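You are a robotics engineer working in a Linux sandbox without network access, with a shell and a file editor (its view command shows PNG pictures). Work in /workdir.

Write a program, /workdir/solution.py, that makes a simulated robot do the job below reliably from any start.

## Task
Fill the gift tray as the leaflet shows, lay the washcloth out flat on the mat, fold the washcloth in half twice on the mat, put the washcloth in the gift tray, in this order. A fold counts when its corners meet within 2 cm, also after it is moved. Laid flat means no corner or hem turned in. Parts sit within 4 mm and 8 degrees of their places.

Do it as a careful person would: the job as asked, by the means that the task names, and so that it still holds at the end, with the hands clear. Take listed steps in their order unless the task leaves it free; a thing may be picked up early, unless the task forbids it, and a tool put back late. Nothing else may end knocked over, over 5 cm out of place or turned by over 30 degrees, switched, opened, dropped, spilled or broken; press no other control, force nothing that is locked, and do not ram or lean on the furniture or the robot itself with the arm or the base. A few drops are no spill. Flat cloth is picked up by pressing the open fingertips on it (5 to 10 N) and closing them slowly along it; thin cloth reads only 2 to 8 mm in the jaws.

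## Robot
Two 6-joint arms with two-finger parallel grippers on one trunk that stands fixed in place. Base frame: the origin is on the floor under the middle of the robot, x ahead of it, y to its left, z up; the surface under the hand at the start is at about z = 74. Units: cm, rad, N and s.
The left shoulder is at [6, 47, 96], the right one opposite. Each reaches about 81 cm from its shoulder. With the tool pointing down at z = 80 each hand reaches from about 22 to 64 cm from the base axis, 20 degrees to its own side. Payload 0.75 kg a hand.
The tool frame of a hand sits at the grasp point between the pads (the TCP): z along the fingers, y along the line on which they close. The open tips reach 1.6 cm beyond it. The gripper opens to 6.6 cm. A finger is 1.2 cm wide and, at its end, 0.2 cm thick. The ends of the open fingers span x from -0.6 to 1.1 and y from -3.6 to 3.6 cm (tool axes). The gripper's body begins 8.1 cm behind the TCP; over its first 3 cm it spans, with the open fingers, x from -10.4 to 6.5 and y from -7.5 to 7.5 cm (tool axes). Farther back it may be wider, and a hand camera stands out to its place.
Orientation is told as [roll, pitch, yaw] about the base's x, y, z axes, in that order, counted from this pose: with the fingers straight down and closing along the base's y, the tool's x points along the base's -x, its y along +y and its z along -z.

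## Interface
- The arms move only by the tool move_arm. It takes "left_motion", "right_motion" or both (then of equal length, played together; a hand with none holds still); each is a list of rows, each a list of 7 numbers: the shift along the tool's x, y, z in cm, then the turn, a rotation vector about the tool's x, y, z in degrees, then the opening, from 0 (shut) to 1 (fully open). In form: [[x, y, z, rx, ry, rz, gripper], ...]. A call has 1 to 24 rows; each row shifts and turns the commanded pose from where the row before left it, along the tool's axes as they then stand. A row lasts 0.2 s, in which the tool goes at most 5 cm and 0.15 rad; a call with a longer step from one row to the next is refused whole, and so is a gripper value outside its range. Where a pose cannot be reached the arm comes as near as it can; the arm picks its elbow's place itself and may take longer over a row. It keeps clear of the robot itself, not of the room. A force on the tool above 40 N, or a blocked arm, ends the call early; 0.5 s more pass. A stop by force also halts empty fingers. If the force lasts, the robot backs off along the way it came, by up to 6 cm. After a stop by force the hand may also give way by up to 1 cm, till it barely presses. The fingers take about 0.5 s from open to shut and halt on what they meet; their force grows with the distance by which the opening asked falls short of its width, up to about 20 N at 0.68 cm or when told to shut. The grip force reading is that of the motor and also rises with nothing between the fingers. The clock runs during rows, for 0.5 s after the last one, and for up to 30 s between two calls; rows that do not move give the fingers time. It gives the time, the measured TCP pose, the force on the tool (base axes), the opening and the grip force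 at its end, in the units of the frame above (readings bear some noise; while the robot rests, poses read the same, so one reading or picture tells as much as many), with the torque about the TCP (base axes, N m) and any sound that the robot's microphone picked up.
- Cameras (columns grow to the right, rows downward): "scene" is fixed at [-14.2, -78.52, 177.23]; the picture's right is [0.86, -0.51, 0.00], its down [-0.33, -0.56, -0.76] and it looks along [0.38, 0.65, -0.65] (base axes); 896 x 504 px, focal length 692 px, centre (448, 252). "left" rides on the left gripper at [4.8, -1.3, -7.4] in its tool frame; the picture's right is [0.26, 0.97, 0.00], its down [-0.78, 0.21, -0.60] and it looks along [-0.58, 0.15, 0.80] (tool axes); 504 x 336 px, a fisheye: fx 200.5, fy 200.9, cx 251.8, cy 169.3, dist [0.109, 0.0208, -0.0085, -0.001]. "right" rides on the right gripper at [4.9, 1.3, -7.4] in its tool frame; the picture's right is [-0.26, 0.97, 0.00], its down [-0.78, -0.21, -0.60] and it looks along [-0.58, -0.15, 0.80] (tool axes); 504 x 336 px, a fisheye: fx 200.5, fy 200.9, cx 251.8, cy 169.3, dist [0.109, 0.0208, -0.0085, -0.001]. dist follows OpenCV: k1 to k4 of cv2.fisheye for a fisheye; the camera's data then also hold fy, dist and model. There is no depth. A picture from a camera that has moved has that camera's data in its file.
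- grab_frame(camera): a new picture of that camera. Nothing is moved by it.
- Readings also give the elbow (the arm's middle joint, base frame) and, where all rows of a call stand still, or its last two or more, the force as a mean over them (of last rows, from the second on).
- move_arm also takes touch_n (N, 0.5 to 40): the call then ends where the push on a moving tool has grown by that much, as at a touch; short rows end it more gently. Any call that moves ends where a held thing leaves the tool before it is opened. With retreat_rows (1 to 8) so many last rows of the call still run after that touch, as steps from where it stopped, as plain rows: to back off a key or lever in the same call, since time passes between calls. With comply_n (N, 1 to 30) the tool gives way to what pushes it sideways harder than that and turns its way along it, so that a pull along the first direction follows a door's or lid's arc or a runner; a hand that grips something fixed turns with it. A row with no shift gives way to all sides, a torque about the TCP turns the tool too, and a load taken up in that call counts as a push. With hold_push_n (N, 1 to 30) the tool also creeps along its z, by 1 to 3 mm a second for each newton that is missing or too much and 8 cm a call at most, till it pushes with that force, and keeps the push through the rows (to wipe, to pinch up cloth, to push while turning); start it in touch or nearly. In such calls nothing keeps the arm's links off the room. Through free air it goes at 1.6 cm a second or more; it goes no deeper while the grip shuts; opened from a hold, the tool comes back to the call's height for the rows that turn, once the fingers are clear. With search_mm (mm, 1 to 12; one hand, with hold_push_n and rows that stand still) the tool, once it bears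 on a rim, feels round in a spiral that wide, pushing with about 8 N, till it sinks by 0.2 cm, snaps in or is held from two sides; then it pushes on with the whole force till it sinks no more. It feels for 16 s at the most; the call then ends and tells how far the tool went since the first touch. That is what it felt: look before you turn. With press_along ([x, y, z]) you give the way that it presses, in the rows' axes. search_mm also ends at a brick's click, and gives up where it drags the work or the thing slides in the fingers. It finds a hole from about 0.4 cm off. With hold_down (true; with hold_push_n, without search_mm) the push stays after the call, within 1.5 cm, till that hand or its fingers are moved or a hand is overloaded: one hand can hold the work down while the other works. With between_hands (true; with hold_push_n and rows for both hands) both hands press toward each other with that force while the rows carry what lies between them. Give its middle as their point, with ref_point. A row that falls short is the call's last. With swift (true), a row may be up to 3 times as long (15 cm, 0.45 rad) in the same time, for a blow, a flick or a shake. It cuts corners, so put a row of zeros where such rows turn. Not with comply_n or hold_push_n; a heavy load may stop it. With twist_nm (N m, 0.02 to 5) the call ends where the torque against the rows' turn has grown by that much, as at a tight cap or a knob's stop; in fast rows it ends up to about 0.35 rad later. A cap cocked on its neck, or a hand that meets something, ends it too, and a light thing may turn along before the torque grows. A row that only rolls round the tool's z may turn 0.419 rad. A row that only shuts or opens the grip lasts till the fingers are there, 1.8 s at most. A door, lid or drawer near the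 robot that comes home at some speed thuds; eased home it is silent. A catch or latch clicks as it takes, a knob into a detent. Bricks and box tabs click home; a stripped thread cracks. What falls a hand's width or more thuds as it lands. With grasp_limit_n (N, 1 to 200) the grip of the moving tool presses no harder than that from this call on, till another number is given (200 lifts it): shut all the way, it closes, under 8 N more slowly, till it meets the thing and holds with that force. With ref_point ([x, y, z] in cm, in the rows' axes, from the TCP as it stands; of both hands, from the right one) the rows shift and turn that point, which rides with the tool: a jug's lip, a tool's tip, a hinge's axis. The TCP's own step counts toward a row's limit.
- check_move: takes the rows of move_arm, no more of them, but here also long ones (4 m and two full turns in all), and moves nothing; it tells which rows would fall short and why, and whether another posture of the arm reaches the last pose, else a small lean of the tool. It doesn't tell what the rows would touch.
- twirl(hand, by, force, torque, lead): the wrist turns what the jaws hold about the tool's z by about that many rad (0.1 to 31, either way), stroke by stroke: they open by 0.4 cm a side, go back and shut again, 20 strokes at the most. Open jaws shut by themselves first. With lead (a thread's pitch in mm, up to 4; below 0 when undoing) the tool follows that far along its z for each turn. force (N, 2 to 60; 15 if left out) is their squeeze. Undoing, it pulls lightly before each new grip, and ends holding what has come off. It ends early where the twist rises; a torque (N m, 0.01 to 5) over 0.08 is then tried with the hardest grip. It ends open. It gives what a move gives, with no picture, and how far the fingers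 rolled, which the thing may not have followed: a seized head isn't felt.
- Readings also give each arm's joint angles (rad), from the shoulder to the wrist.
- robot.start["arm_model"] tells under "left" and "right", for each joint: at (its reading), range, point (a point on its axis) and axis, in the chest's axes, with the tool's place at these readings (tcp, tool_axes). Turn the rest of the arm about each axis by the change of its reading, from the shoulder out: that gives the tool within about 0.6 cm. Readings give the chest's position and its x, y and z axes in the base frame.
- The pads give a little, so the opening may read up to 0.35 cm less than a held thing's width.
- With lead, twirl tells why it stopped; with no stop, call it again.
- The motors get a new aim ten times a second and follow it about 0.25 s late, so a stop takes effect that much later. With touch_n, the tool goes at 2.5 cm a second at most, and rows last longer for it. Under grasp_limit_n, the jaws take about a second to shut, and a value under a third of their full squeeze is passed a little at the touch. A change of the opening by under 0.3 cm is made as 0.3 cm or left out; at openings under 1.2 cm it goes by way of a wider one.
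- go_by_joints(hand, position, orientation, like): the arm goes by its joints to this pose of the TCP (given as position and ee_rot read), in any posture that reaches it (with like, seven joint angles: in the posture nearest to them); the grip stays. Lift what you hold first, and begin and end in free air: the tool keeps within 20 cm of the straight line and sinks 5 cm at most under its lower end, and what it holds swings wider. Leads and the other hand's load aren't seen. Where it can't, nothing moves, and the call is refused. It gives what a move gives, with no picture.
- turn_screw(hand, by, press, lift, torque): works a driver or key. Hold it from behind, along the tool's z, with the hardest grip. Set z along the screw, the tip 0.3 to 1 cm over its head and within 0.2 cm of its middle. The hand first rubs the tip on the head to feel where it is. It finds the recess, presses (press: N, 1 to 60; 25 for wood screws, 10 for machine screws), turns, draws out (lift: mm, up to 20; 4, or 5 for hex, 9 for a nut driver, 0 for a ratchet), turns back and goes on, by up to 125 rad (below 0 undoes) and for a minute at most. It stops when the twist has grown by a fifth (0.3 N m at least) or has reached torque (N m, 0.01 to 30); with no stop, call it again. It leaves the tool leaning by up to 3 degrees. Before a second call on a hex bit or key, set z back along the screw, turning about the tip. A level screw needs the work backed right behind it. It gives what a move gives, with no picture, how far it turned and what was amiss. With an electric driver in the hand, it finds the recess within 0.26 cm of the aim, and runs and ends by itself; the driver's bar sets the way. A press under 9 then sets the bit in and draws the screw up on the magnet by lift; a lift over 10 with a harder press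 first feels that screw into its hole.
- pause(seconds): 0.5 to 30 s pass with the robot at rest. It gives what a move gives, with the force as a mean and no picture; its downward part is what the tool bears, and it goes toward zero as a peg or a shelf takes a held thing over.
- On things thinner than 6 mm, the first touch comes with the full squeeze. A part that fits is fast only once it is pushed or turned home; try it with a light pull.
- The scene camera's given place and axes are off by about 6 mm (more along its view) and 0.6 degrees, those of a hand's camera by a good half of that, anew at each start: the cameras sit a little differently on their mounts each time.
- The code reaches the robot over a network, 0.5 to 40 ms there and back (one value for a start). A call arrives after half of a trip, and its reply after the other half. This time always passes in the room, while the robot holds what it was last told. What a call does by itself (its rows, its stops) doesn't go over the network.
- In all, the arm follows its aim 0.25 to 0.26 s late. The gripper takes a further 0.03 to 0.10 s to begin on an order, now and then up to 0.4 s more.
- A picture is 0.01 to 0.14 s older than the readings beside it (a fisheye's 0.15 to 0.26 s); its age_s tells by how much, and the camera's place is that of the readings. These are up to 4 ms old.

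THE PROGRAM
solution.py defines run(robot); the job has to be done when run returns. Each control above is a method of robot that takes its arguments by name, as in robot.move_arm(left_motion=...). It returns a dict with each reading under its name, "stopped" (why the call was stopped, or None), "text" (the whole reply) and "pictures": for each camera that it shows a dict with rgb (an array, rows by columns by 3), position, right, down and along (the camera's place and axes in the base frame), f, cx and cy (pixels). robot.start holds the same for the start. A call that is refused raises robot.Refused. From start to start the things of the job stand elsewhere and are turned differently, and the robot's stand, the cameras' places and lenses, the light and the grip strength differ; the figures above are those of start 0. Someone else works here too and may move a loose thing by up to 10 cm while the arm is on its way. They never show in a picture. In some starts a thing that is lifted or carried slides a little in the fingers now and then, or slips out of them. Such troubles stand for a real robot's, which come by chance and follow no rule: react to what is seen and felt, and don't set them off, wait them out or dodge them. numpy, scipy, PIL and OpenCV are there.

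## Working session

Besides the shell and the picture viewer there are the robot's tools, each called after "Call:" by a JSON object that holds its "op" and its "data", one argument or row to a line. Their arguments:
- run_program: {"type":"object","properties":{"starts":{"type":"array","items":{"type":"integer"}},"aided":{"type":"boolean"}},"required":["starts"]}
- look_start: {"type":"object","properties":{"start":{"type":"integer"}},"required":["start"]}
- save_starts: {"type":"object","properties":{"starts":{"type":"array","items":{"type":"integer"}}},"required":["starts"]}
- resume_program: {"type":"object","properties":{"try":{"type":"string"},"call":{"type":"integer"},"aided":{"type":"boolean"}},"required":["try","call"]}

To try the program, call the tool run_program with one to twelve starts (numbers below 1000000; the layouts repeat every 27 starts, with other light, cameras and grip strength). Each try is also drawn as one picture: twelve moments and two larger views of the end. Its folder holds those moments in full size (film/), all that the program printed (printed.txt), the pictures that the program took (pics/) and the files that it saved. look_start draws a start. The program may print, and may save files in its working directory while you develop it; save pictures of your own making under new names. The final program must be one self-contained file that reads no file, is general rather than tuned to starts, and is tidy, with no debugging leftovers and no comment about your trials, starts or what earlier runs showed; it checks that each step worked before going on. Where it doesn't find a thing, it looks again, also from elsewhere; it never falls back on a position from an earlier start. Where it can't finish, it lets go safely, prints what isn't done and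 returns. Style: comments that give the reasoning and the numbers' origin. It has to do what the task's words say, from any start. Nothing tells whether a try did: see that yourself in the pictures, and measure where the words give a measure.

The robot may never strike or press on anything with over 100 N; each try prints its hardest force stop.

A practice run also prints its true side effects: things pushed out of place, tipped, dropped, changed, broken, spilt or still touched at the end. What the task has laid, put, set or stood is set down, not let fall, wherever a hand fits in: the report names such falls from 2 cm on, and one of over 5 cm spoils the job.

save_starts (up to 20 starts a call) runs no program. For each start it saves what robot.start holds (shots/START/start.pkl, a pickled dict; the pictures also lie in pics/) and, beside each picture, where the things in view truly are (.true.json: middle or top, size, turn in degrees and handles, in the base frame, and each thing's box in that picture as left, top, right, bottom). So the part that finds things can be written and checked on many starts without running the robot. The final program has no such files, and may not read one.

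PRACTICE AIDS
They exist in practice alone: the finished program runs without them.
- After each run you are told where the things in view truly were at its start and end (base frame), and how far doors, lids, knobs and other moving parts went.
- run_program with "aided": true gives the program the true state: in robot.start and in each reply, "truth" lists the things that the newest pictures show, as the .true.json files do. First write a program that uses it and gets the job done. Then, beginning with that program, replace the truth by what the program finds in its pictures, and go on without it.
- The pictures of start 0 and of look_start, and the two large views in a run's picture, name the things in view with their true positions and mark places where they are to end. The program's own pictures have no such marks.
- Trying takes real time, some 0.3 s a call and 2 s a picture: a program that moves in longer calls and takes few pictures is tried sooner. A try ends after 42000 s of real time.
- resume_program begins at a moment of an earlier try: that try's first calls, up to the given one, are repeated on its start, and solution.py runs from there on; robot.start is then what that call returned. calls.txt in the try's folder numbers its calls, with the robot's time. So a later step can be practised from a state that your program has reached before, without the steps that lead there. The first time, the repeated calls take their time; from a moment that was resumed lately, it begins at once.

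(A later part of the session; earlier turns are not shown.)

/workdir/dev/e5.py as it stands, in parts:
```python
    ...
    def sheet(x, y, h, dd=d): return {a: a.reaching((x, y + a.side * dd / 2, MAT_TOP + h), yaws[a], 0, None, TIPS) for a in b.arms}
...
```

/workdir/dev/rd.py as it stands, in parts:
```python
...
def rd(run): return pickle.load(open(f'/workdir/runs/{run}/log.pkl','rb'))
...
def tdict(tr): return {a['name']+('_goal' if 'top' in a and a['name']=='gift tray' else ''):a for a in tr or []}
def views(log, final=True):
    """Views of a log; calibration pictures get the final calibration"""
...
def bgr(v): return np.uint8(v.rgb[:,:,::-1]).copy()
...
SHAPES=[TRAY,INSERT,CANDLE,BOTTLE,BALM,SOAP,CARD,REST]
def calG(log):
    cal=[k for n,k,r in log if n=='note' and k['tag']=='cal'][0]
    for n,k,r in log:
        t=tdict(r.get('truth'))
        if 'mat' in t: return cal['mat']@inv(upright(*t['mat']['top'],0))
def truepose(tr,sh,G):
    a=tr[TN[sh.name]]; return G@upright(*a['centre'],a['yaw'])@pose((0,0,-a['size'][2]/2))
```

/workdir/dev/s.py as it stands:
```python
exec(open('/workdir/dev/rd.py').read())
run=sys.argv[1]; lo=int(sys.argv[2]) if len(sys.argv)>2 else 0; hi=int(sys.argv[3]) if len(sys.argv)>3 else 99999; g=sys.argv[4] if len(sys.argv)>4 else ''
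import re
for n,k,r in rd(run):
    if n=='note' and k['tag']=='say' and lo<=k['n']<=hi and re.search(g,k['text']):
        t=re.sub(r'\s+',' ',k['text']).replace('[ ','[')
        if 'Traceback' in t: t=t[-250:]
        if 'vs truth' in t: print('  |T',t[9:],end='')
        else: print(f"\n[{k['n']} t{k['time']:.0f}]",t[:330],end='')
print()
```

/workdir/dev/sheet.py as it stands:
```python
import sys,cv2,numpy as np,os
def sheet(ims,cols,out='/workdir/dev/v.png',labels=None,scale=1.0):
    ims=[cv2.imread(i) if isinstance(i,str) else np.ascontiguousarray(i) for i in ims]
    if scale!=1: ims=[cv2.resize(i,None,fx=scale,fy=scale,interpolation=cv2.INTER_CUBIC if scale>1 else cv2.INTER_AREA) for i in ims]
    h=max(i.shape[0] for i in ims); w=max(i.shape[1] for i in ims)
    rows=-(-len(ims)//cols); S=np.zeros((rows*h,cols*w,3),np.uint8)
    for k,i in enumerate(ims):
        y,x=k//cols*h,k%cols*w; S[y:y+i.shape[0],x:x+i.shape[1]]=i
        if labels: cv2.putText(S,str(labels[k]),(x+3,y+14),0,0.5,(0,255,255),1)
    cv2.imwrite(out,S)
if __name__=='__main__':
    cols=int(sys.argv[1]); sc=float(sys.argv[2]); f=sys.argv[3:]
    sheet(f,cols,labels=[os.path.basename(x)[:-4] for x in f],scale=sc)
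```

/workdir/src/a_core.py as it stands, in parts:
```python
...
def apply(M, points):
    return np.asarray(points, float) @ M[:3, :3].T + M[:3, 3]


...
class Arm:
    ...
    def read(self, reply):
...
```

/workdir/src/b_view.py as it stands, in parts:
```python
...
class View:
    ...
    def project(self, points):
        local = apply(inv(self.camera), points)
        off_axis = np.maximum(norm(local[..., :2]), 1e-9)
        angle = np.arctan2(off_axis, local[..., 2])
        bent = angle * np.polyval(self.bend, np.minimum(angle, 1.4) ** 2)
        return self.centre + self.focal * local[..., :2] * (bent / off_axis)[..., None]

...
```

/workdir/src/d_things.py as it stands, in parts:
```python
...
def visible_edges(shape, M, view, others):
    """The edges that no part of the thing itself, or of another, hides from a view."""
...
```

Call:
{"op": "run_program", "data": {
  "starts": [54,57,60,66,72,73,74,78],
  "aided": true
}}

```text
start 54: the program ran to its end; ended at 417 s after 332 calls; force stops 0; side effects: none; picture: runs/010_start54/film.png
truly, at the start (base frame, cm): gift tray middle [37.8, -21.3, 75.3], turned -111.0 degrees; wooden insert middle [23.1, 39.9, 75.5], turned -87.0 degrees; lavender candle middle [29.2, -22.8, 77.1], turned -111.0 degrees; bath salts bottle middle [39.9, -17.3, 78.2], turned -111.0 degrees; lip balm middle [36.6, -25.7, 77.8], turned -111.0 degrees; honey soap middle [32.2, -14.8, 77.1], turned -103.0 degrees; gift card middle [31.5, 41.1, 78.3], turned -108.0 degrees; washcloth middle [54.1, 40.4, 76.0], its own corners [[51.6, 42.2, 74.3], [49.6, 26.5, 74.5], [63.5, 39.9, 74.3], [60.8, 49.1, 74.3]], 35% lying open; mat top [39.4, 9.0, 74.2], turned -90.0 degrees; gift tray top [34.7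, -20.1, 74.6], turned -111.0 degrees; card rest middle [31.5, 41.1, 75.3], turned -108.0 degrees; leaflet middle [69.9, 15.7, 87.3], turned -83.0 degrees
truly, at the end (base frame, cm): gift tray middle [36.4, -27.8, 75.2], turned -114.0 degrees; wooden insert middle [45.8, -32.0, 76.0], turned -113.0 degrees; lavender candle middle [48.6, -25.4, 78.4], turned -111.0 degrees; bath salts bottle middle [44.0, -36.3, 79.5], turned -114.0 degrees; lip balm middle [42.6, -39.6, 79.1], turned -113.0 degrees; honey soap middle [45.2, -30.6, 78.3], turned -113.0 degrees; gift card middle [47.8, -31.6, 79.4], turned -113.0 degrees; washcloth middle [54.1, 40.4, 76.0], its own corners [[51.6, 42.2, 74.3], [49.6, 26.5, 74.5], [63.5, 39.9, 74.3], [60.8, 49.1, 74.3]], 35% lying open; mat top [39.4, 9.0, 74.2], turned -90.0 degrees; gift tray top [33.4, -26.5, 74.5], turned -114.0 degrees; card rest middle [32.0, 40.8, 75.3], turned -106.0 degrees
sim 416.6 real 1563 cpu 47

start 57: the program ran to its end; ended at 48 s after 60 calls; force stops 0; side effects: none; picture: runs/010_start57/film.png
truly, at the start (base frame, cm): gift tray middle [38.9, -28.6, 75.3], turned -154.0 degrees; wooden insert middle [25.4, 30.3, 75.5], turned -87.0 degrees; lavender candle middle [31.5, -23.9, 77.2], turned -154.0 degrees; bath salts bottle middle [43.1, -27.1, 78.2], turned -154.0 degrees; lip balm middle [35.0, -31.1, 77.8], turned -154.0 degrees; honey soap middle [39.1, -20.1, 77.1], turned -146.0 degrees; gift card middle [34.7, 33.5, 78.3], turned -124.0 degrees; washcloth middle [44.3, 29.6, 76.3], its own corners [[43.4, 30.3, 74.2], [37.9, 20.5, 74.5], [51.1, 32.6, 74.9], [52.9, 37.0, 74.3]], 25% lying open; mat top [39.4, -1.0, 74.2], turned -90.0 degrees; gift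 tray top [37.4, -25.6, 74.7], turned -154.0 degrees; card rest middle [34.7, 33.5, 75.3], turned -124.0 degrees
truly, at the end (base frame, cm): gift tray middle [38.9, -28.6, 75.3], turned -154.0 degrees; wooden insert middle [25.4, 30.3, 75.5], turned -87.0 degrees; lavender candle middle [31.5, -23.9, 77.2], turned -154.0 degrees; bath salts bottle middle [43.1, -27.1, 78.2], turned -154.0 degrees; lip balm middle [35.0, -31.1, 77.8], turned -154.0 degrees; honey soap middle [39.1, -20.1, 77.1], turned -146.0 degrees; gift card middle [34.7, 33.5, 78.3], turned -124.0 degrees; washcloth middle [44.3, 29.6, 76.3], its own corners [[43.4, 30.3, 74.2], [37.9, 20.5, 74.5], [51.1, 32.6, 74.9], [52.9, 37.0, 74.3]], 25% lying open; mat top [39.4, -1.0, 74.2], turned -90.0 degrees; gift tray top [37.4, -25.6, 74.7], turned -154.0 degrees; leaflet middle [74.4, -8.5, 87.3], turned -76.0 degrees; card rest middle [34.7, 33.5, 75.3], turned -124.0 degrees
EXC Trouble('the tray was not found')
sim 47.6 real 137 cpu 6

start 60: the program ran to its end; ended at 147 s after 135 calls; force stops 0; side effects: gift insert is still touched; picture: runs/010_start60/film.png
truly, at the start (base frame, cm): gift tray middle [36.4, -34.5, 75.3], turned 23.0 degrees; wooden insert middle [34.5, 20.3, 75.7], turned -64.0 degrees; lavender candle middle [43.6, -39.6, 77.0], turned 23.0 degrees; bath salts bottle middle [32.1, -35.8, 78.2], turned 23.0 degrees; lip balm middle [40.4, -32.3, 77.8], turned 23.0 degrees; honey soap middle [35.8, -43.0, 76.9], turned 31.0 degrees; gift card middle [21.9, 31.3, 78.3], turned -100.0 degrees; washcloth middle [49.2, 31.4, 76.4], its own corners [[48.3, 32.3, 74.3], [42.7, 22.3, 74.4], [58.1, 28.3, 75.1], [57.5, 38.1, 74.3]], 28%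 lying open; mat top [39.4, -1.0, 74.2], turned -90.0 degrees; gift tray top [37.7, -37.5, 74.6], turned 23.0 degrees; card rest middle [21.9, 31.3, 75.3], turned -100.0 degrees; leaflet middle [72.8, -8.2, 87.3], turned -94.0 degrees
truly, at the end (base frame, cm): gift tray middle [39.6, -39.3, 75.2], turned 24.0 degrees; wooden insert middle [33.5, -22.8, 80.0], turned 23.0 degrees; lavender candle middle [46.8, -44.4, 77.0], turned 24.0 degrees; bath salts bottle middle [35.3, -40.7, 78.1], turned 24.0 degrees; lip balm middle [43.6, -37.1, 77.7], turned 24.0 degrees; honey soap middle [39.0, -47.8, 76.9], turned 32.0 degrees; gift card middle [21.9, 31.3, 78.3], turned -100.0 degrees; washcloth middle [49.2, 31.4, 76.4], its own corners [[48.3, 32.3, 74.3], [42.7, 22.3, 74.4], [58.1, 28.3, 75.1], [57.5, 38.1, 74.3]], 28% lying open; mat top [39.4, -1.0, 74.2], turned -90.0 degrees; gift tray top [40.9, -42.3, 74.5], turned 24.0 degrees; leaflet middle [72.8, -8.2, 87.3], turned -94.0 degrees; card rest middle [21.9, 31.3, 75.3], turned -100.0 degrees
EXC Trouble('the tray was not found')
sim 146.8 real 496 cpu 12

start 66: the program ran to its end; ended at 115 s after 100 calls; force stops 0; side effects: gift insert is still touched; picture: runs/010_start66/film.png
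truly, at the start (base frame, cm): gift tray middle [55.2, -41.1, 75.3], turned -123.0 degrees; wooden insert middle [33.6, 21.5, 75.5], turned -79.0 degrees; lavender candle middle [46.5, -40.8, 77.1], turned -123.0 degrees; bath salts bottle middle [58.1, -37.6, 78.2], turned -123.0 degrees; lip balm middle [53.2, -45.1, 77.8], turned -123.0 degrees; honey soap middle [51.1, -33.6, 77.1], turned -115.0 degrees; gift card middle [48.5, 23.5, 78.3], turned -118.0 degrees; washcloth middle [57.8, 19.9, 76.1], its own corners [[55.2, 22.7, 74.3], [49.9, 10.4, 75.4], [66.5, 14.9, 74.3], [67.0, 24.9, 74.3]], 33% lying open; mat top [49.4, -11.0, 74.2], turned -90.0 degrees; gift tray top [52.5, -39.3, 74.6], turned -123.0 degrees; card rest middle [48.5, 23.5, 75.3], turned -118.0 degrees
truly, at the end (base frame, cm): gift tray middle [46.9, -48.5, 75.2], turned -123.0 degrees; wooden insert middle [61.4, -57.4, 79.6], turned -122.0 degrees; lavender candle middle [38.1, -48.3, 77.0], turned -123.0 degrees; bath salts bottle middle [49.7, -45.0, 78.1], turned -123.0 degrees; lip balm middle [44.8, -52.6, 77.7], turned -123.0 degrees; honey soap middle [42.7, -41.2, 76.9], turned -115.0 degrees; gift card middle [48.5, 23.5, 78.3], turned -118.0 degrees; washcloth middle [57.8, 19.9, 76.1], its own corners [[55.2, 22.7, 74.3], [49.9, 10.4, 75.4], [66.5, 14.9, 74.3], [67.0, 24.9, 74.3]], 33% lying open; mat top [49.4, -11.0, 74.2], turned -90.0 degrees; gift tray top [44.1, -46.7, 74.5], turned -123.0 degrees; card rest middle [48.5, 23.5, 75.3], turned -118.0 degrees
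EXC Trouble('the tray was not found')
sim 114.8 real 372 cpu 12

start 72: the program ran to its end; ended at 123 s after 108 calls; force stops 0; side effects: gift insert is still touched; picture: runs/010_start72/film.png
truly, at the start (base frame, cm): gift tray middle [37.3, -45.2, 75.2], turned 134.0 degrees; wooden insert middle [24.6, 34.1, 75.5], turned -81.0 degrees; lavender candle middle [39.7, -36.8, 77.0], turned 134.0 degrees; bath salts bottle middle [40.1, -48.8, 78.1], turned 134.0 degrees; lip balm middle [33.9, -42.3, 77.7], turned 134.0 degrees; honey soap middle [45.5, -43.0, 76.9], turned 142.0 degrees; gift card middle [37.5, 42.1, 78.3], turned -62.0 degrees; washcloth middle [55.7, 30.3, 75.9], its own corners [[52.8, 31.4, 74.3], [55.2, 16.0, 74.5], [65.9, 31.0, 74.3], [60.0, 40.5, 74.3]], 34% lying open; mat top [39.4, -1.0, 74.2], turned -90.0 degrees; gift tray top [39.7, -42.9, 74.5], turned 134.0 degrees; card rest middle [37.5, 42.1, 75.3], turned -62.0 degrees; leaflet middle [73.5, -14.0, 87.3], turned -86.0 degrees
truly, at the end (base frame, cm): gift tray middle [37.3, -45.2, 75.2], turned 134.0 degrees; wooden insert middle [24.6, -56.5, 80.7], turned 130.0 degrees; lavender candle middle [39.7, -36.8, 77.0], turned 134.0 degrees; bath salts bottle middle [40.1, -48.8, 78.1], turned 134.0 degrees; lip balm middle [33.9, -42.3, 77.7], turned 134.0 degrees; honey soap middle [45.5, -43.0, 76.9], turned 142.0 degrees; gift card middle [37.5, 42.1, 78.3], turned -62.0 degrees; washcloth middle [55.7, 30.3, 75.9], its own corners [[52.8, 31.4, 74.3], [55.2, 16.0, 74.5], [65.9, 31.0, 74.3], [60.0, 40.5, 74.3]], 34% lying open; mat top [39.4, -1.0, 74.2], turned -90.0 degrees; gift tray top [39.7, -42.9, 74.5], turned 134.0 degrees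; card rest middle [37.5, 42.1, 75.3], turned -62.0 degrees; leaflet middle [73.5, -14.0, 87.3], turned -86.0 degrees
EXC Trouble('the tray was not found')
sim 123.3 real 409 cpu 12

start 73: the program ran to its end; ended at 127 s after 112 calls; force stops 0; side effects: gift insert is still touched; picture: runs/010_start73/film.png
truly, at the start (base frame, cm): gift tray middle [37.4, -45.6, 75.3], turned -169.0 degrees; wooden insert middle [24.8, 13.3, 75.5], turned -88.0 degrees; lavender candle middle [31.6, -39.1, 77.2], turned -169.0 degrees; bath salts bottle middle [42.0, -45.3, 78.2], turned -169.0 degrees; lip balm middle [33.1, -47.0, 77.8], turned -169.0 degrees; honey soap middle [39.9, -37.5, 77.1], turned -161.0 degrees; gift card middle [39.2, 16.3, 78.3], turned -101.0 degrees; washcloth middle [44.8, 11.4, 76.3], its own corners [[42.4, 13.2, 74.3], [37.4, 2.7, 75.3], [46.2, 3.3, 78.0], [53.8, 16.9, 74.3]], 31% lying open; mat top [39.4, -21.0, 74.2], turned -90.0 degrees; gift tray top [36.8, -42.4, 74.7], turned -169.0 degrees; card rest middle [39.2, 16.3, 75.3], turned -101.0 degrees; leaflet middle [68.7, -35.4, 87.3], turned -94.0 degrees
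truly, at the end (base frame, cm): gift tray middle [37.3, -57.7, 75.2], turned -168.0 degrees; wooden insert middle [40.6, -74.8, 80.0], turned -168.0 degrees; lavender candle middle [31.4, -51.2, 77.0], turned -168.0 degrees; bath salts bottle middle [41.8, -57.2, 78.1], turned -168.0 degrees; lip balm middle [33.0, -59.0, 77.7], turned -168.0 degrees; honey soap middle [39.7, -49.4, 76.9], turned -160.0 degrees; gift card middle [39.2, 16.3, 78.3], turned -101.0 degrees; washcloth middle [44.8, 11.4, 76.3], its own corners [[42.4, 13.1, 74.3], [37.4, 2.6, 75.3], [46.2, 3.3, 78.0], [53.8, 16.9, 74.3]], 31% lying open; mat top [39.4, -21.0, 74.2], turned -90.0 degrees; gift tray top [36.7, -54.4, 74.5], turned -168.0 degrees; card rest middle [39.2, 16.3, 75.3], turned -101.0 degrees
EXC Trouble('the tray was not found')
sim 127.4 real 422 cpu 12

start 74: the program ran to its end; ended at 53 s after 47 calls; force stops 0; side effects: none; picture: runs/010_start74/film.png
truly, at the start (base frame, cm): gift tray middle [45.6, -44.9, 75.2], turned 112.0 degrees; wooden insert middle [23.4, 30.1, 75.5], turned -97.0 degrees; lavender candle middle [50.8, -37.8, 77.0], turned 112.0 degrees; bath salts bottle middle [46.9, -49.2, 78.1], turned 112.0 degrees; lip balm middle [43.4, -40.9, 77.7], turned 112.0 degrees; honey soap middle [54.1, -45.7, 76.9], turned 120.0 degrees; gift card middle [32.7, 26.9, 78.3], turned -100.0 degrees; washcloth middle [45.0, 31.6, 76.0], its own corners [[42.4, 34.0, 74.3], [36.8, 22.5, 75.6], [53.0, 28.0, 74.4], [54.6, 36.7, 74.3]], 31% lying open; mat top [39.4, -1.0, 74.2], turned -90.0 degrees; gift tray top [48.7, -43.6, 74.5], turned 112.0 degrees; card rest middle [32.7, 26.9, 75.3], turned -100.0 degrees
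truly, at the end (base frame, cm): gift tray middle [45.6, -44.9, 75.2], turned 112.0 degrees; wooden insert middle [27.9, 29.6, 75.5], turned -98.0 degrees; lavender candle middle [50.8, -37.8, 77.0], turned 112.0 degrees; bath salts bottle middle [46.9, -49.2, 78.1], turned 112.0 degrees; lip balm middle [43.4, -40.9, 77.7], turned 112.0 degrees; honey soap middle [54.1, -45.7, 76.9], turned 120.0 degrees; gift card middle [32.6, 26.9, 78.3], turned -100.0 degrees; washcloth middle [45.0, 31.6, 76.0], its own corners [[42.4, 34.0, 74.3], [36.8, 22.5, 75.6], [53.0, 28.0, 74.4], [54.6, 36.7, 74.3]], 31% lying open; mat top [39.4, -1.0, 74.2], turned -90.0 degrees; gift tray top [48.7, -43.6, 74.5], turned 112.0 degrees; card rest middle [32.6, 26.9, 75.3], turned -100.0 degrees; leaflet middle [76.8, -12.6, 87.3], turned -82.0 degrees
EXC Trouble('the insert cannot be brought within reach')
sim 52.6 real 143 cpu 9

start 78: the program ran to its end; ended at 249 s after 195 calls; force stops 0; side effects: gift insert is still touched; picture: runs/010_start78/film.png
truly, at the start (base frame, cm): gift tray middle [54.1, -34.1, 75.2], turned 28.0 degrees; wooden insert middle [32.8, 40.2, 75.5], turned -85.0 degrees; lavender candle middle [61.6, -38.6, 77.0], turned 28.0 degrees; bath salts bottle middle [49.9, -35.8, 78.1], turned 28.0 degrees; lip balm middle [57.9, -31.6, 77.7], turned 28.0 degrees; honey soap middle [54.1, -42.6, 76.9], turned 36.0 degrees; gift card middle [40.2, 39.2, 78.3], turned -83.0 degrees; washcloth middle [57.4, 46.6, 76.4], its own corners [[56.7, 47.4, 74.3], [49.3, 39.3, 74.3], [66.1, 47.0, 75.9], [67.4, 51.6, 74.3]], 26% lying open; mat top [49.4, 9.0, 74.2], turned -90.0 degrees; gift tray top [55.7, -37.0, 74.5], turned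 28.0 degrees; card rest middle [40.2, 39.2, 75.3], turned -83.0 degrees
truly, at the end (base frame, cm): gift tray middle [47.5, -31.0, 75.2], turned 24.0 degrees; wooden insert middle [43.9, -22.4, 82.9], turned 23.0 degrees; lavender candle middle [54.7, -36.0, 77.0], turned 24.0 degrees; bath salts bottle middle [43.1, -32.4, 78.1], turned 24.0 degrees; lip balm middle [51.4, -28.7, 77.7], turned 24.0 degrees; honey soap middle [47.0, -39.5, 76.9], turned 32.0 degrees; gift card middle [40.2, 39.2, 78.3], turned -83.0 degrees; washcloth middle [57.4, 46.6, 76.4], its own corners [[56.7, 47.4, 74.3], [49.3, 39.3, 74.3], [66.1, 47.0, 75.9], [67.4, 51.6, 74.3]], 26% lying open; mat top [49.4, 9.0, 74.2], turned -90.0 degrees; card rest middle [40.2, 39.2, 75.3], turned -83.0 degrees
EXC Trouble('the right hand cannot reach [ 46. -21.  81.]')
sim 248.6 real 986 cpu 18
```

```bash
cd /workdir; python3 dev/s.py 010_start54 60 999 'way|over|touch|swept|level|seat|LOST|STOP|SHORT|refit (tray|insert \[)' | cut -c1-110
```

```text
[86 t107] LOST the left hand missed the insert
[100 t129] LOST the left hand missed the insert
[114 t150] LOST the left hand missed the insert
[130 t175] STOP stopped in row 6 (left hand): the held thing left the tool; the commanded pose is now the meas
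[130 t175] LOST the insert slipped out of the left hand
[165 t222] refit tray [-0.12 -0. 0.01 0. 0.02 -0.35] 0.35 6
[165 t222] refit tray [0.23 -0.01 -0.01 -0.02 -0.02 -1.4 ] 0.13 2
[189 t241] way [0.68 1. -0. ]
[189 t241] over [-0.31 -0.34 0.65 -4.97 1.5 -0.44] [-1.7 -1.1 -0.1]
[190 t243] touch [-0.21 -0.28 -0.1 -5.11 1.28 -0.3 ] [-3.4 -1.4 0.8]
[191 t246] swept [0.07 0.02 -0.42 -5.03 1.91 -0.09] [2.8 1.6 -1.1]
[192 t247] level [0.37 -0.06 -1.14 -0.15 -0.43 -0.38] [4.8 1.3 -3.4]
[193 t248] seat [0.44 -0.14 -1.94 -0.06 -0.36 -0.36] [0.6 -0.8 3.3]
[197 t253] refit tray [0.45 0.02 -0.04 0.01 -0.03 0.57] 0.47 34
[197 t253] seated insert [0.21 -0.05 0.14 2.27 -1.5 -0.6 ] 0.61
[212 t272] way [0.68 -0.74 -0. ]
[212 t272] over [-0.24 0.18 0.5 11.76 3.77 0.2 ] [0.9 0.7 0.9]
[213 t272] touch [-0.43 0.33 0.22 12.1 4.07 0.28] [-1.2 0.7 4.4]
[214 t277] swept [-0.33 0.13 0.05 12.76 4.18 0.72] [2.6 3. 1.2]
[215 t278] level [0.19 -0.05 -0.91 -0.06 -0.1 -0.06] [-2.2 -0.7 0. ]
[216 t279] seat [0.04 -0.01 -1.53 -0.07 0.37 0.03] [0.8 0. 4.3]
[220 t283] refit tray [-0.01 -0.13 -0.04 -0.02 0.18 -1.35] 0.9 129
[220 t283] seated card [-0.05 -0.02 0.01 -0.34 -0.22 0.59] 0.52
[236 t300] way [0.71 -0.71 0. ]
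[236 t300] over [-0.2 0.26 0.5 7.9 2.82 0.7 ] [2.3 1.1 -2.5]
[237 t302] touch [-0.39 0.27 -0.02 8.04 3.08 0.3 ] [0.7 -0.9 0.8]
[238 t306] swept [0.05 0.22 -0.35 8.36 3.2 0.35] [3.1 3.6 -1.1]
[239 t308] level [0.21 -0.02 -1.01 -0.13 0.11 -0.24] [-1.9 -1.7 0.3]
[240 t308] seat [0.08 0.05 -1.83 -0.15 0.35 -0.15] [0.6 0.5 0.5]
[244 t312] refit tray [0.11 0.02 -0.1 -0.01 0.02 -0.44] 0.82 67
[244 t312] seated soap [0.17 -0.41 -0.29 -7.09 -1.53 -0.11] 0.73
[250 t318] seated soap [0.06 0.22 -0.19 3.73 0.08 0.55] 0.82
[263 t334] way [0.75 -0.66 0. ]
[263 t334] over [-0.32 0.17 0.56 5.28 5.92 -0.18] [0.2 0.2 -0.5]
[264 t336] touch [-0.29 0.17 -0.19 5.26 6.05 -0.16] [-0.1 0.2 0.1]
[265 t339] swept [-0.09 0.06 -0.51 5.35 6.35 -0.05] [4.7 1.9 -0.7]
[266 t341] level [0.25 -0.23 -1.27 -0.13 0.09 0.21] [-2.3 -0.9 -0.1]
[267 t342] seat [0.17 -0.15 -1.8 -0.14 0.1 0.22] [-1.1 -0.4 6.3]
[271 t345] refit tray [0.34 -0.52 0.04 -0.08 0.12 0.26] 0.85 93
[271 t345] seated candle [0.15 -0.02 -0.16 -0.07 -1.4 0. ] 0.8
[287 t363] way [0.63 -0.78 -0. ]
[287 t363] over [-0.13 -0.01 0.57 6.66 5.35 0.03] [-1.2 0.1 -0.4]
[288 t365] touch [-0.1 0.08 -0.23 6.56 5.39 0.29] [-1. 0.5 0. ]
[289 t369] swept [0.05 -0.01 -0.37 7.05 5.77 -0.26] [2.4 2. 0.1]
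[290 t371] level [0.2 -0.13 -0.97 -0.17 -0.21 -0.1 ] [-3.2 0.4 -0.1]
[291 t372] seat [0.27 -0.02 -1.7 -0.01 -0.43 -0.03] [0.7 -0.4 3.1]
[295 t375] refit tray [0.18 -0.21 0.01 -0.12 0.04 -0.81] 0.8 160
[295 t375] seated bottle [-0.04 0.05 0.16 0.38 1.01 -0.02] 0.77
[309 t390] way [0.56 -0.83 -0. ]
[309 t390] over [-0.11 0.17 0.56 9.8 6.98 0.03] [0.8 1.4 1.3]
[310 t391] touch [-0.06 0.22 0.02 9.85 6.71 0.06] [-2.9 -0.4 7.2]
[311 t394] swept [-0.02 0.13 -0.13 10.35 6.83 0.15] [0.4 -0.8 9.4]
[312 t396] level [0.2 -0.23 -1.09 -0.17 0.17 0.01] [-3.9 -0.8 0.5]
[313 t396] seat [0.18 -0.07 -1.45 -0.01 0.3 0.08] [-3.3 -1.2 16.8]
[317 t400] refit tray [0.08 -0.17 -0.01 -0.12 0.11 -0.39] 0.81 256
[317 t400] seated lip balm [-0.13 0.02 -0.04 -0.11 -1.77 0.03] 0.85
```

```bash
cd /workdir; for s in 60 66 72 73; do python3 dev/s.py 010_start$s 0 999 'LOST|STOP|SHORT|refit tray|shift' | cut -c1-110; done;  python3 dev/s.py 010_start78 0 999 'way|over|touch|swept|level|seat|LOST|STOP|SHORT|refit tray' | cut -c1-110
```

```text
[36 t30] tray shift [3. -4. 0.]
[39 t38] refit tray [-0.01 0.01 0.08 -0.1 -0.1 -0.04] 0.9 123
[62 t67] STOP stopped in row 8 (left hand): the held thing left the tool; the commanded pose is now the measur
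[62 t67] LOST the insert slipped out of the left hand
[82 t91] refit tray [-0.03 0.14 -0. 0.04 -0. -0.02] 0.58 31
[93 t107] refit tray [0.19 0.05 -0.31 -0.22 0.24 0.63] 0.74 86
[99 t114] LOST the insert is not in its seat
[115 t131] refit tray [0.01 -0.18 -0.07 -0.16 0.02 -0.26] 0.44 25
[115 t131] refit tray [0.4 -0.4 -0.21 -0.38 0.09 0.78] 0.45 30

[36 t31] tray shift [-8. -7. 0.]
[39 t42] refit tray [-0.03 -0.19 -0.1 0.1 0.68 -0.01] 0.81 187
[80 t99] refit tray [-0.01 -0. -0. -0. -0. -0.08] 0.2 3
[80 t99] refit tray [-0.01 -0. -0. -0. -0. -0.09] 0.21 3

[36 t31] tray shift [0. 0. 0.]
[72 t87] STOP stopped in row 11 (right hand): the held thing left the tool; the commanded pose is now the meas
[72 t87] LOST the insert slipped out of the right hand
[88 t107] refit tray [0.05 -0. -0. -0. 0. -0.26] 0.17 2
[88 t107] refit tray [0.04 -0. -0. -0. 0. -0.24] 0.15 2

[36 t32] tray shift [0. -11. 0.]
[39 t40] refit tray [0.03 -0.03 0.12 -0.01 0.15 0.03] 0.89 134
[92 t111] refit tray [0.02 0. -0. -0. -0. 0.06] 0.49 19
[92 t111] refit tray [0.02 0. -0. -0. -0. 0.06] 0.54 21

[39 t40] refit tray [0.01 0.12 -0.05 0.02 -0.57 -0.17] 0.86 191
[83 t105] refit tray [0.01 0.17 -0. 0.03 -0.05 0.04] 0.56 32
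[87 t110] way [-1. 1. 0.]
[87 t110] over [0.25 -0.41 0.66 -5.01 -1.4 -0. ] [0.2 0.5 -3.3]
[88 t112] touch [0.24 -0.32 -0.2 -4.84 -1.37 -0.48] [0.3 -0.9 2.1]
[89 t115] swept [-0.1 -0.24 -0.6 -5.34 -1.45 -0.39] [4.3 -0.3 -1.8]
[90 t117] level [-0.26 0.07 -1.16 -0.01 0.56 -0.07] [-3.1 -2. -1.3]
[91 t118] seat [-0.16 0.07 -1.82 -0.03 0.39 -0.03] [-2.8 -0.7 7.8]
[95 t122] refit tray [-0.16 -0.07 -0.04 0.13 -0.01 -2.37] 0.53 52
[95 t122] seated insert [-0.41 0.13 0.1 -0.25 0.04 2.49] 0.92
[101 t128] seated insert [-0.3 0.06 0.14 -1.52 -0.49 2.65] 0.61
[101 t128] LOST the insert is not in its seat
[119 t146] refit tray [-0.34 -0.14 0. -0.07 0. 2.65] 0.52 23
[119 t146] refit tray [-0.03 -0.34 -0.33 -0.6 0.2 1.61] 0.49 27
[123 t151] way [-1. 1. -0.]
[123 t151] over [0.11 -0.32 0.66 -4.84 -1.18 -0.15] [-1.9 -1.4 -0.7]
[124 t152] touch [0.55 -0.41 -0.01 -5.1 -1.92 -0.09] [-2.9 -2.2 1.6]
[125 t157] swept [0.37 -0.25 -0.12 -5.12 -2.44 -0.65] [3.3 1.8 1.4]
[126 t159] level [0.05 0.33 -0.37 -0.16 -0.27 0.56] [-6.7 -2.9 8.3]
[130 t163] refit tray [0.08 -0.07 0.01 -0.04 -0.04 0.47] 0.48 27
[134 t166] way [1. 1. -0.]
[134 t166] over [-0.4 -0.36 0.71 -5.15 1.6 -0.19] [-0.3 -0.3 -0.8]
[135 t168] touch [-0.29 -0.25 0.22 -4.79 1.5 -0.05] [-3. -1.7 9.6]
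[136 t171] swept [0.11 -0.23 0.09 -5.26 1.61 -0.17] [-7.1 -3.9 10.7]
[137 t172] level [0.4 -0.14 -0.15 -0.51 -0.99 0.45] [1. 0.4 6.9]
[141 t176] refit tray [-0.12 1.34 0.02 0.37 -0.01 0.48] 0.56 49
[144 t179] way [-1. 1. 0.]
[144 t179] over [0.33 -0.38 0.79 -5.07 -1.43 -0.06] [-3.1 -2.1 -0.3]
[145 t180] touch [0.4 -0.35 -0.12 -5.08 -2.09 -0.49] [-0.4 -0.6 1.1]
[146 t184] swept [0.3 -0.02 -0.23 -4.99 -2.38 -0.49] [4.2 1.7 2.5]
[147 t186] level [0.06 0.57 -0.46 0.04 -0.21 0.48] [-5.8 -1.2 5.1]
[148 t187] seat [0.16 0.52 -0.59 0.05 -0.73 0.45] [-7.4 -2.5 25.1]
[152 t191] refit tray [-0.24 0.13 0.01 0.05 0. -1.17] 0.55 67
[155 t194] way [1. 1. -0.]
[155 t194] over [-0.25 -0.35 0.86 -5. 1.46 0.13] [1.1 0.4 2.1]
[156 t196] touch [-0.22 -0.37 0.84 -5.02 1.29 0.18] [-2.3 -1.9 17.4]
[157 t200] swept [0.19 -0.2 0.01 -5.18 1.48 -0.66] [-4.9 -3.4 4.4]
[158 t201] level [0.33 -0.25 -0.19 -0.55 -0.9 -0.08] [1.9 0.2 6.7]
[162 t205] refit tray [-0.26 1.11 -0.01 0.22 0.02 -1.97] 0.59 81
[166 t209] way [-0.99 1. 0. ]
[166 t209] over [0.27 -0.35 0.78 -5.03 -1.21 -0.12] [-0.9 0.5 -2.8]
[167 t211] touch [0.37 -0.32 -0.28 -4.75 -1.91 0.28] [-1.9 -1.1 2.9]
[168 t215] swept [0.35 -0.19 -0.33 -4.78 -2.17 -0.03] [3.7 0.4 3.3]
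[169 t216] level [0.1 0.44 -0.48 -0.27 -0.16 0.43] [-5.5 -0.9 5. ]
[170 t218] seat [0.16 0.45 -0.53 0.23 -0.2 0.6 ] [-6.3 -2.9 24.4]
[174 t222] refit tray [-0.01 0.07 -0.04 -0.03 0. 0.03] 0.54 86
[178 t226] way [0.99 1. -0. ]
[178 t226] over [-0.24 -0.47 0.86 -5.19 1.46 0.05] [-0.2 0.2 0.4]
[179 t227] touch [-0.23 -0.48 0.81 -5.14 1.46 0.02] [-4.4 -4.4 15.3]
[180 t231] swept [0.19 -0.17 -0.03 -4.78 1.83 -0.23] [-6.1 -4. 4.7]
[181 t232] level [0.31 -0.15 -0.19 -0.55 -0.72 0.12] [2.9 0.4 7.3]
[185 t235] refit tray [-0.14 0.87 -0.01 0.21 -0.14 -1.61] 0.55 97
[188 t239] way [-0.99 1. 0. ]
[188 t239] over [0.33 -0.32 0.77 -5.12 -1.55 0.01] [-1.8 0.1 -1.3]
[189 t240] touch [0.34 -0.29 -0.31 -4.79 -1.49 0.05] [3.5 2.3 7.4]
[190 t244] swept [0.27 -0.27 -0.32 -4.64 -2.08 -0.05] [6.6 3.1 2.4]
[191 t245] level [0.11 0.27 -0.41 -0.15 -0.3 0.36] [-4.9 -3. 4. ]
[195 t249] refit tray [-0.06 0.2 -0.03 -0.13 0.07 0.41] 0.73 114
[195 t249] ^^^^^^^^^^^^^^^^^^^^^^^^^^^^^^^^^^^^^^^^^^^^^^^^^^^^^^^^^^^^^^^^^^ File "solution.py", line 372, in
```

```bash
cd /workdir; cat > dev/ov.py <<'E'
exec(open('/workdir/dev/rd.py').read())
# overlay of true edges: ov.py shape cols scale run:n,n
sh={s.name.split()[-1]:s for s in SHAPES}[sys.argv[1]]; ims=[]; lab=[]
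for a in sys.argv[4:]:
    run,ns=a.split(':'); log=rd(run); G=calG(log); V=views(log)
    for n in ns.split(','):
        v=[v for v in V if v.n<=int(n)][-1]; im=bgr(v)
        try:
            T=truepose(v.truth,sh,G)
            for u in v.project(apply(T,visible_edges(sh,T,v,[])[:,:3])): cv2.circle(im,tuple(int(round(x)) for x in u),0,(0,0,255),-1)
        except KeyError: pass
        ims.append(im); lab.append(f'{run[-2:]} {v.n}')
sheet(ims,int(sys.argv[2]),labels=lab,scale=float(sys.argv[3]))
E
python3 dev/ov.py tray 3 1 010_start57:28,32,36 010_start66:80 010_start72:88 010_start73:92 010_start78:83,95 010_start60:93
```

```text
(no output)
```

View /workdir/dev/v.png

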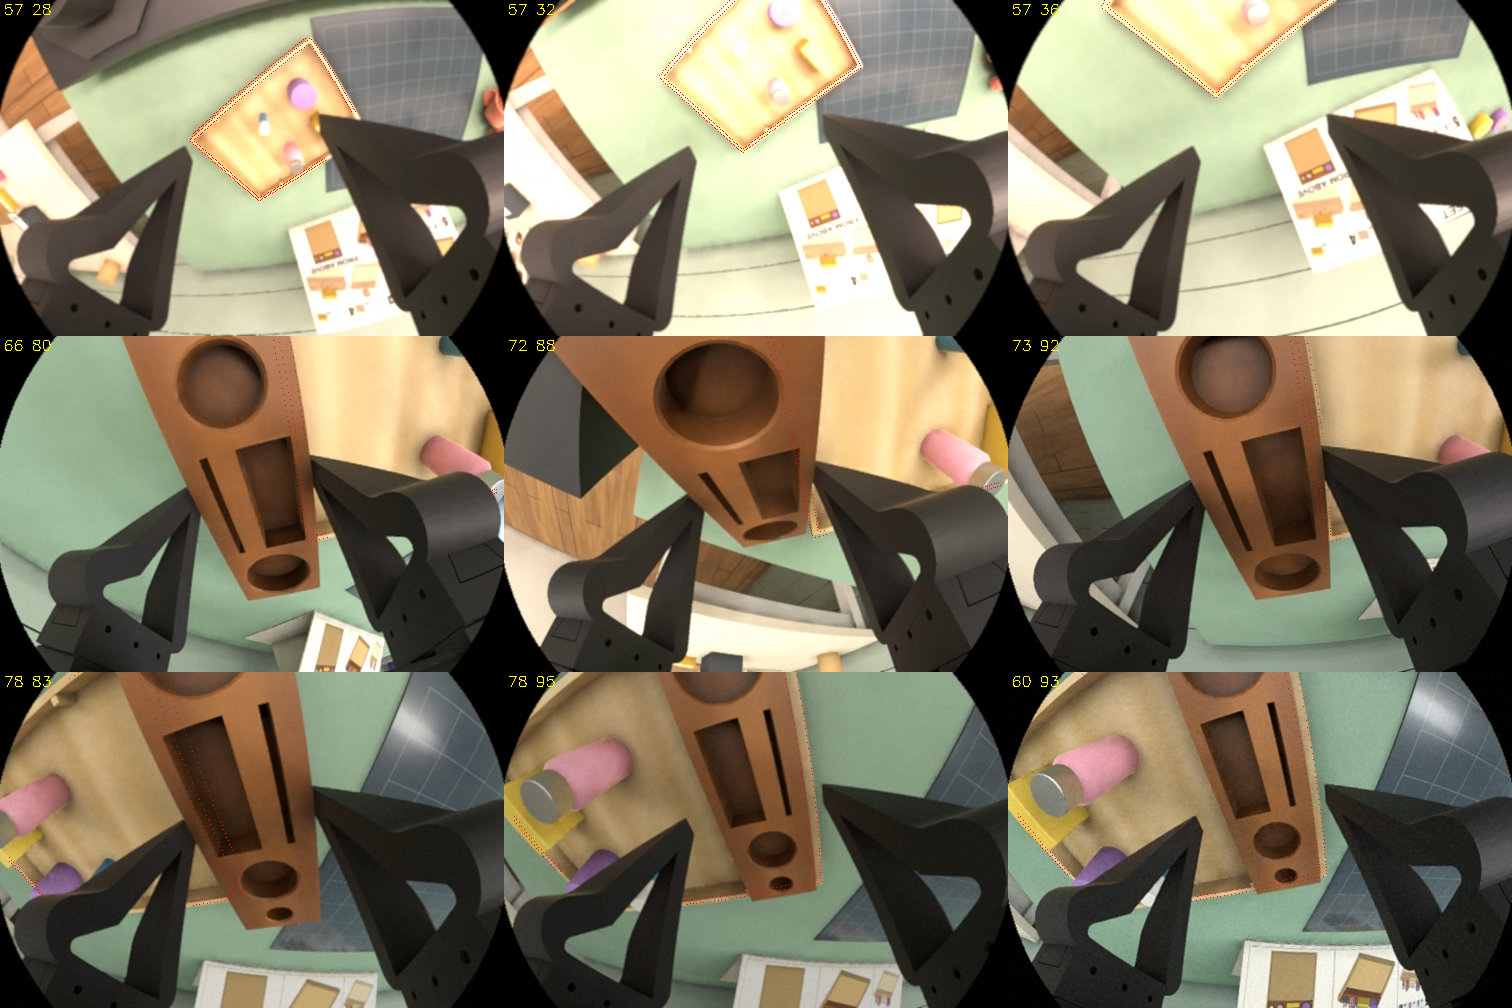

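```bash
cd /workdir; python3 dev/s.py 010_start54 55 165 'take|width|LOST|refit ins|set down' | cut -c1-140; python3 - <<'E'
exec(open('/workdir/dev/rd.py').read())
for run,c in (('010_start54',130),('010_start60',62),('010_start72',72),('009_start12',82)):
    log=rd(run); n=0; print(run)
    for nm,k,r in log:
        if nm in('note','start'): continue
        n+=1
        if c-3<=n<=c and nm!='grab_frame':
            h='left' if 'left_motion' in k else 'right'
            print('  ',n,nm[:4],r['time'],len(k.get(h+'_motion',[])),r[h+'_position'],r[h+'_ee_rot'],r[h+'_gripper_width'],r[h+'_gripper_force'],r[h+'_contact_force'],[l for l in r['text'].split('\n') if 'heard' in l])
        if nm=='grab_frame' and (c-8<=n<=c+4):
            t=tdict(r.get('truth')).get('wooden insert'); print('      ',n,t and (t['centre'],t['yaw'],t['tilt']))
E
```

```text
[58 t63] take card rest [0.22 0.49 -0.04] [0.6 -0.5 1.7]
[59 t64] width 3.1 32.9
[65 t71] set down card rest [0.07 0.22 0.04 -0. 0. -0.01] [-2.8 5. 3.4]
[70 t79] refit insert [-0.07 0.02 0.08 -0.17 0.1 0.01] 0.92 240
[81 t103] refit insert [-0.01 0.04 0.05 -0.12 -0.33 -0.14] 0.95 327
[85 t106] take insert [-0.28 1.28 -0.97] [-4.1 4.6 31.1]
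[86 t107] LOST the left hand missed the insert
[95 t124] refit insert [-0.03 0.03 0.01 -0.17 -0.26 -0.03] 0.94 327
[99 t127] take insert [-0.23 1. -0.95] [-4.7 6.8 33.3]
[100 t129] LOST the left hand missed the insert
[109 t146] refit insert [-0.04 0.03 0.03 -0.04 -0.32 -0.06] 0.94 328
[113 t149] take insert [0.04 0.57 -0.97] [-3.9 8.4 37.6]
[114 t150] LOST the left hand missed the insert
[123 t168] refit insert [-0.01 0.07 -0.03 -0.22 -0.28 -0.1 ] 0.95 344
[127 t171] take insert [-0.09 0.22 -0.19] [-0.4 -0.1 1.4]
[128 t172] width 5.72 32.9
[130 t175] LOST the insert slipped out of the left hand
[139 t192] refit insert [-0.02 0.03 -0.04 -0.05 -0.22 -0.09] 0.96 355
[143 t195] take insert [0.12 0.22 -0.51] [-0.3 0.7 1.6]
[144 t196] width 5.72 32.9
[148 t201] refit insert held [-0.01 -0. -0.02 -0.34 -0.21 -0.35] 0.87 296
[149 t202] set down insert [0.2 0.05 0. 0. -0.01 0.01] [-2.2 4.3 5.7]
[156 t212] refit insert [0.04 -0.06 -0.03 -0.03 0.2 0.39] 0.88 310
[160 t215] take insert [0.17 0.1 0.25] [-3.8 -4.3 0.9]
[161 t216] width 5.72 33.2
[165 t222] refit insert held [-0.06 0. -0.02 -0.03 0.36 -0.41] 0.87 286
010_start54
       123 ([27.7, 40.2, 75.5], -86.0, 0)
   127 move 170.8 2 [27.88, 39.96, 77.99] [-0.021, -0.096, -1.535] 6.59 0.1 [-0.4, -0.1, 1.4] []
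   128 move 172.0 2 [27.9, 39.95, 77.89] [-0.019, -0.092, -1.539] 5.72 32.9 [-0.2, 1.4, 6.3] []
   129 move 172.7 1 [27.73, 40.28, 78.86] [-0.03, -0.093, -1.522] 5.72 33.1 [-0.4, -0.4, -3.3] []
   130 move 174.6 14 [33.19, 25.04, 79.38] [-0.031, -0.101, -1.538] 0.0 22.8 [-1.1, 0.6, 1.2] []
       133 ([29.8, 34.7, 75.6], -85.0, 1)
010_start60
       56 ([34.5, 20.3, 75.7], -64.0, 1)
   59 move 62.1 2 [34.67, 19.85, 77.9] [0.0, -0.042, -1.126] 6.6 0.0 [0.2, 0.7, 0.9] []
   60 move 63.3 2 [34.66, 19.85, 77.88] [0.002, -0.04, -1.124] 5.75 29.1 [-0.3, -0.1, 5.4] []
   61 move 64.2 2 [34.15, 19.9, 78.38] [-0.007, -0.024, -1.129] 5.75 28.8 [0.9, -1.2, -3.6] []
   62 move 66.7 8 [30.3, -0.73, 78.82] [-0.005, -0.021, -1.133] 0.0 21.3 [-1.7, 2.2, 1.2] []
       66 ([30.9, 3.2, 75.7], -65.0, 0)
010_start72
       67 ([30.1, -0.4, 75.7], -82.0, 0)
   69 move 82.1 2 [30.1, -0.14, 77.46] [-0.019, 0.017, 1.681] 6.61 0.1 [-0.2, 0.4, 0.9] []
   70 move 83.3 2 [30.11, -0.14, 77.43] [-0.019, 0.017, 1.681] 5.74 33.0 [-1.1, -1.5, 4.9] []
   71 move 84.2 2 [29.9, -0.3, 77.51] [-0.005, 0.026, 1.681] 5.74 33.1 [-0.7, 0.2, -1.9] []
   72 move 87.2 24 [28.21, -19.21, 86.68] [-0.026, 0.015, 0.842] 0.0 23.2 [1.1, 2.3, -0.7] ['heard: thud']
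       75 ([29.8, -12.1, 75.7], -99.0, 0)
009_start12
       78 ([56.5, -54.4, 77.9], -123.0, 0)
   79 move 97.8 13 [50.54, -61.36, 98.04] [0.077, 0.023, -0.709] 5.75 30.6 [0.1, -0.1, -3.2] []
   80 paus 98.9 0 [50.49, -61.36, 98.13] [0.077, 0.023, -0.714] 5.75 30.4 [-0.9, -0.1, -2.3] []
       81 ([50.1, -61.1, 95.7], 142.0, 2)
   82 move 101.7 10 [47.1, -43.0, 97.83] [0.072, -0.054, 0.504] 0.0 24.3 [2.5, 0.2, -0.3] ['heard: thud']
       85 ([49.0, -44.0, 79.3], -132.0, 13)
```

Call:
{"op": "save_starts", "data": {
  "starts": [100,101,102,103,104,105,106,107,108,109,110,111,112,113,114,115,116,117,118,119]
}}

```text
shots/100: start.pkl, pics/000_scene.true.json, pics/000_right.true.json, pics/000_left.true.json
shots/101: start.pkl, pics/000_scene.true.json, pics/000_right.true.json, pics/000_left.true.json
shots/102: start.pkl, pics/000_scene.true.json, pics/000_right.true.json, pics/000_left.true.json
shots/103: start.pkl, pics/000_scene.true.json, pics/000_right.true.json, pics/000_left.true.json
shots/104: start.pkl, pics/000_scene.true.json, pics/000_right.true.json, pics/000_left.true.json
shots/105: start.pkl, pics/000_scene.true.json, pics/000_right.true.json, pics/000_left.true.json
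shots/106: start.pkl, pics/000_scene.true.json, pics/000_right.true.json, pics/000_left.true.json
shots/107: start.pkl, pics/000_scene.true.json, pics/000_right.true.json, pics/000_left.true.json
shots/108: start.pkl, pics/000_scene.true.json, pics/000_right.true.json, pics/000_left.true.json
shots/109: start.pkl, pics/000_scene.true.json, pics/000_right.true.json, pics/000_left.true.json
shots/110: start.pkl, pics/000_scene.true.json, pics/000_right.true.json, pics/000_left.true.json
shots/111: start.pkl, pics/000_scene.true.json, pics/000_right.true.json, pics/000_left.true.json
shots/112: start.pkl, pics/000_scene.true.json, pics/000_right.true.json, pics/000_left.true.json
shots/113: start.pkl, pics/000_scene.true.json, pics/000_right.true.json, pics/000_left.true.json
shots/114: start.pkl, pics/000_scene.true.json, pics/000_right.true.json, pics/000_left.true.json
shots/115: start.pkl, pics/000_scene.true.json, pics/000_right.true.json, pics/000_left.true.json
shots/116: start.pkl, pics/000_scene.true.json, pics/000_right.true.json, pics/000_left.true.json
shots/117: start.pkl, pics/000_scene.true.json, pics/000_right.true.json, pics/000_left.true.json
shots/118: start.pkl, pics/000_scene.true.json, pics/000_right.true.json, pics/000_left.true.json
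shots/119: start.pkl, pics/000_scene.true.json, pics/000_right.true.json, pics/000_left.true.json
```

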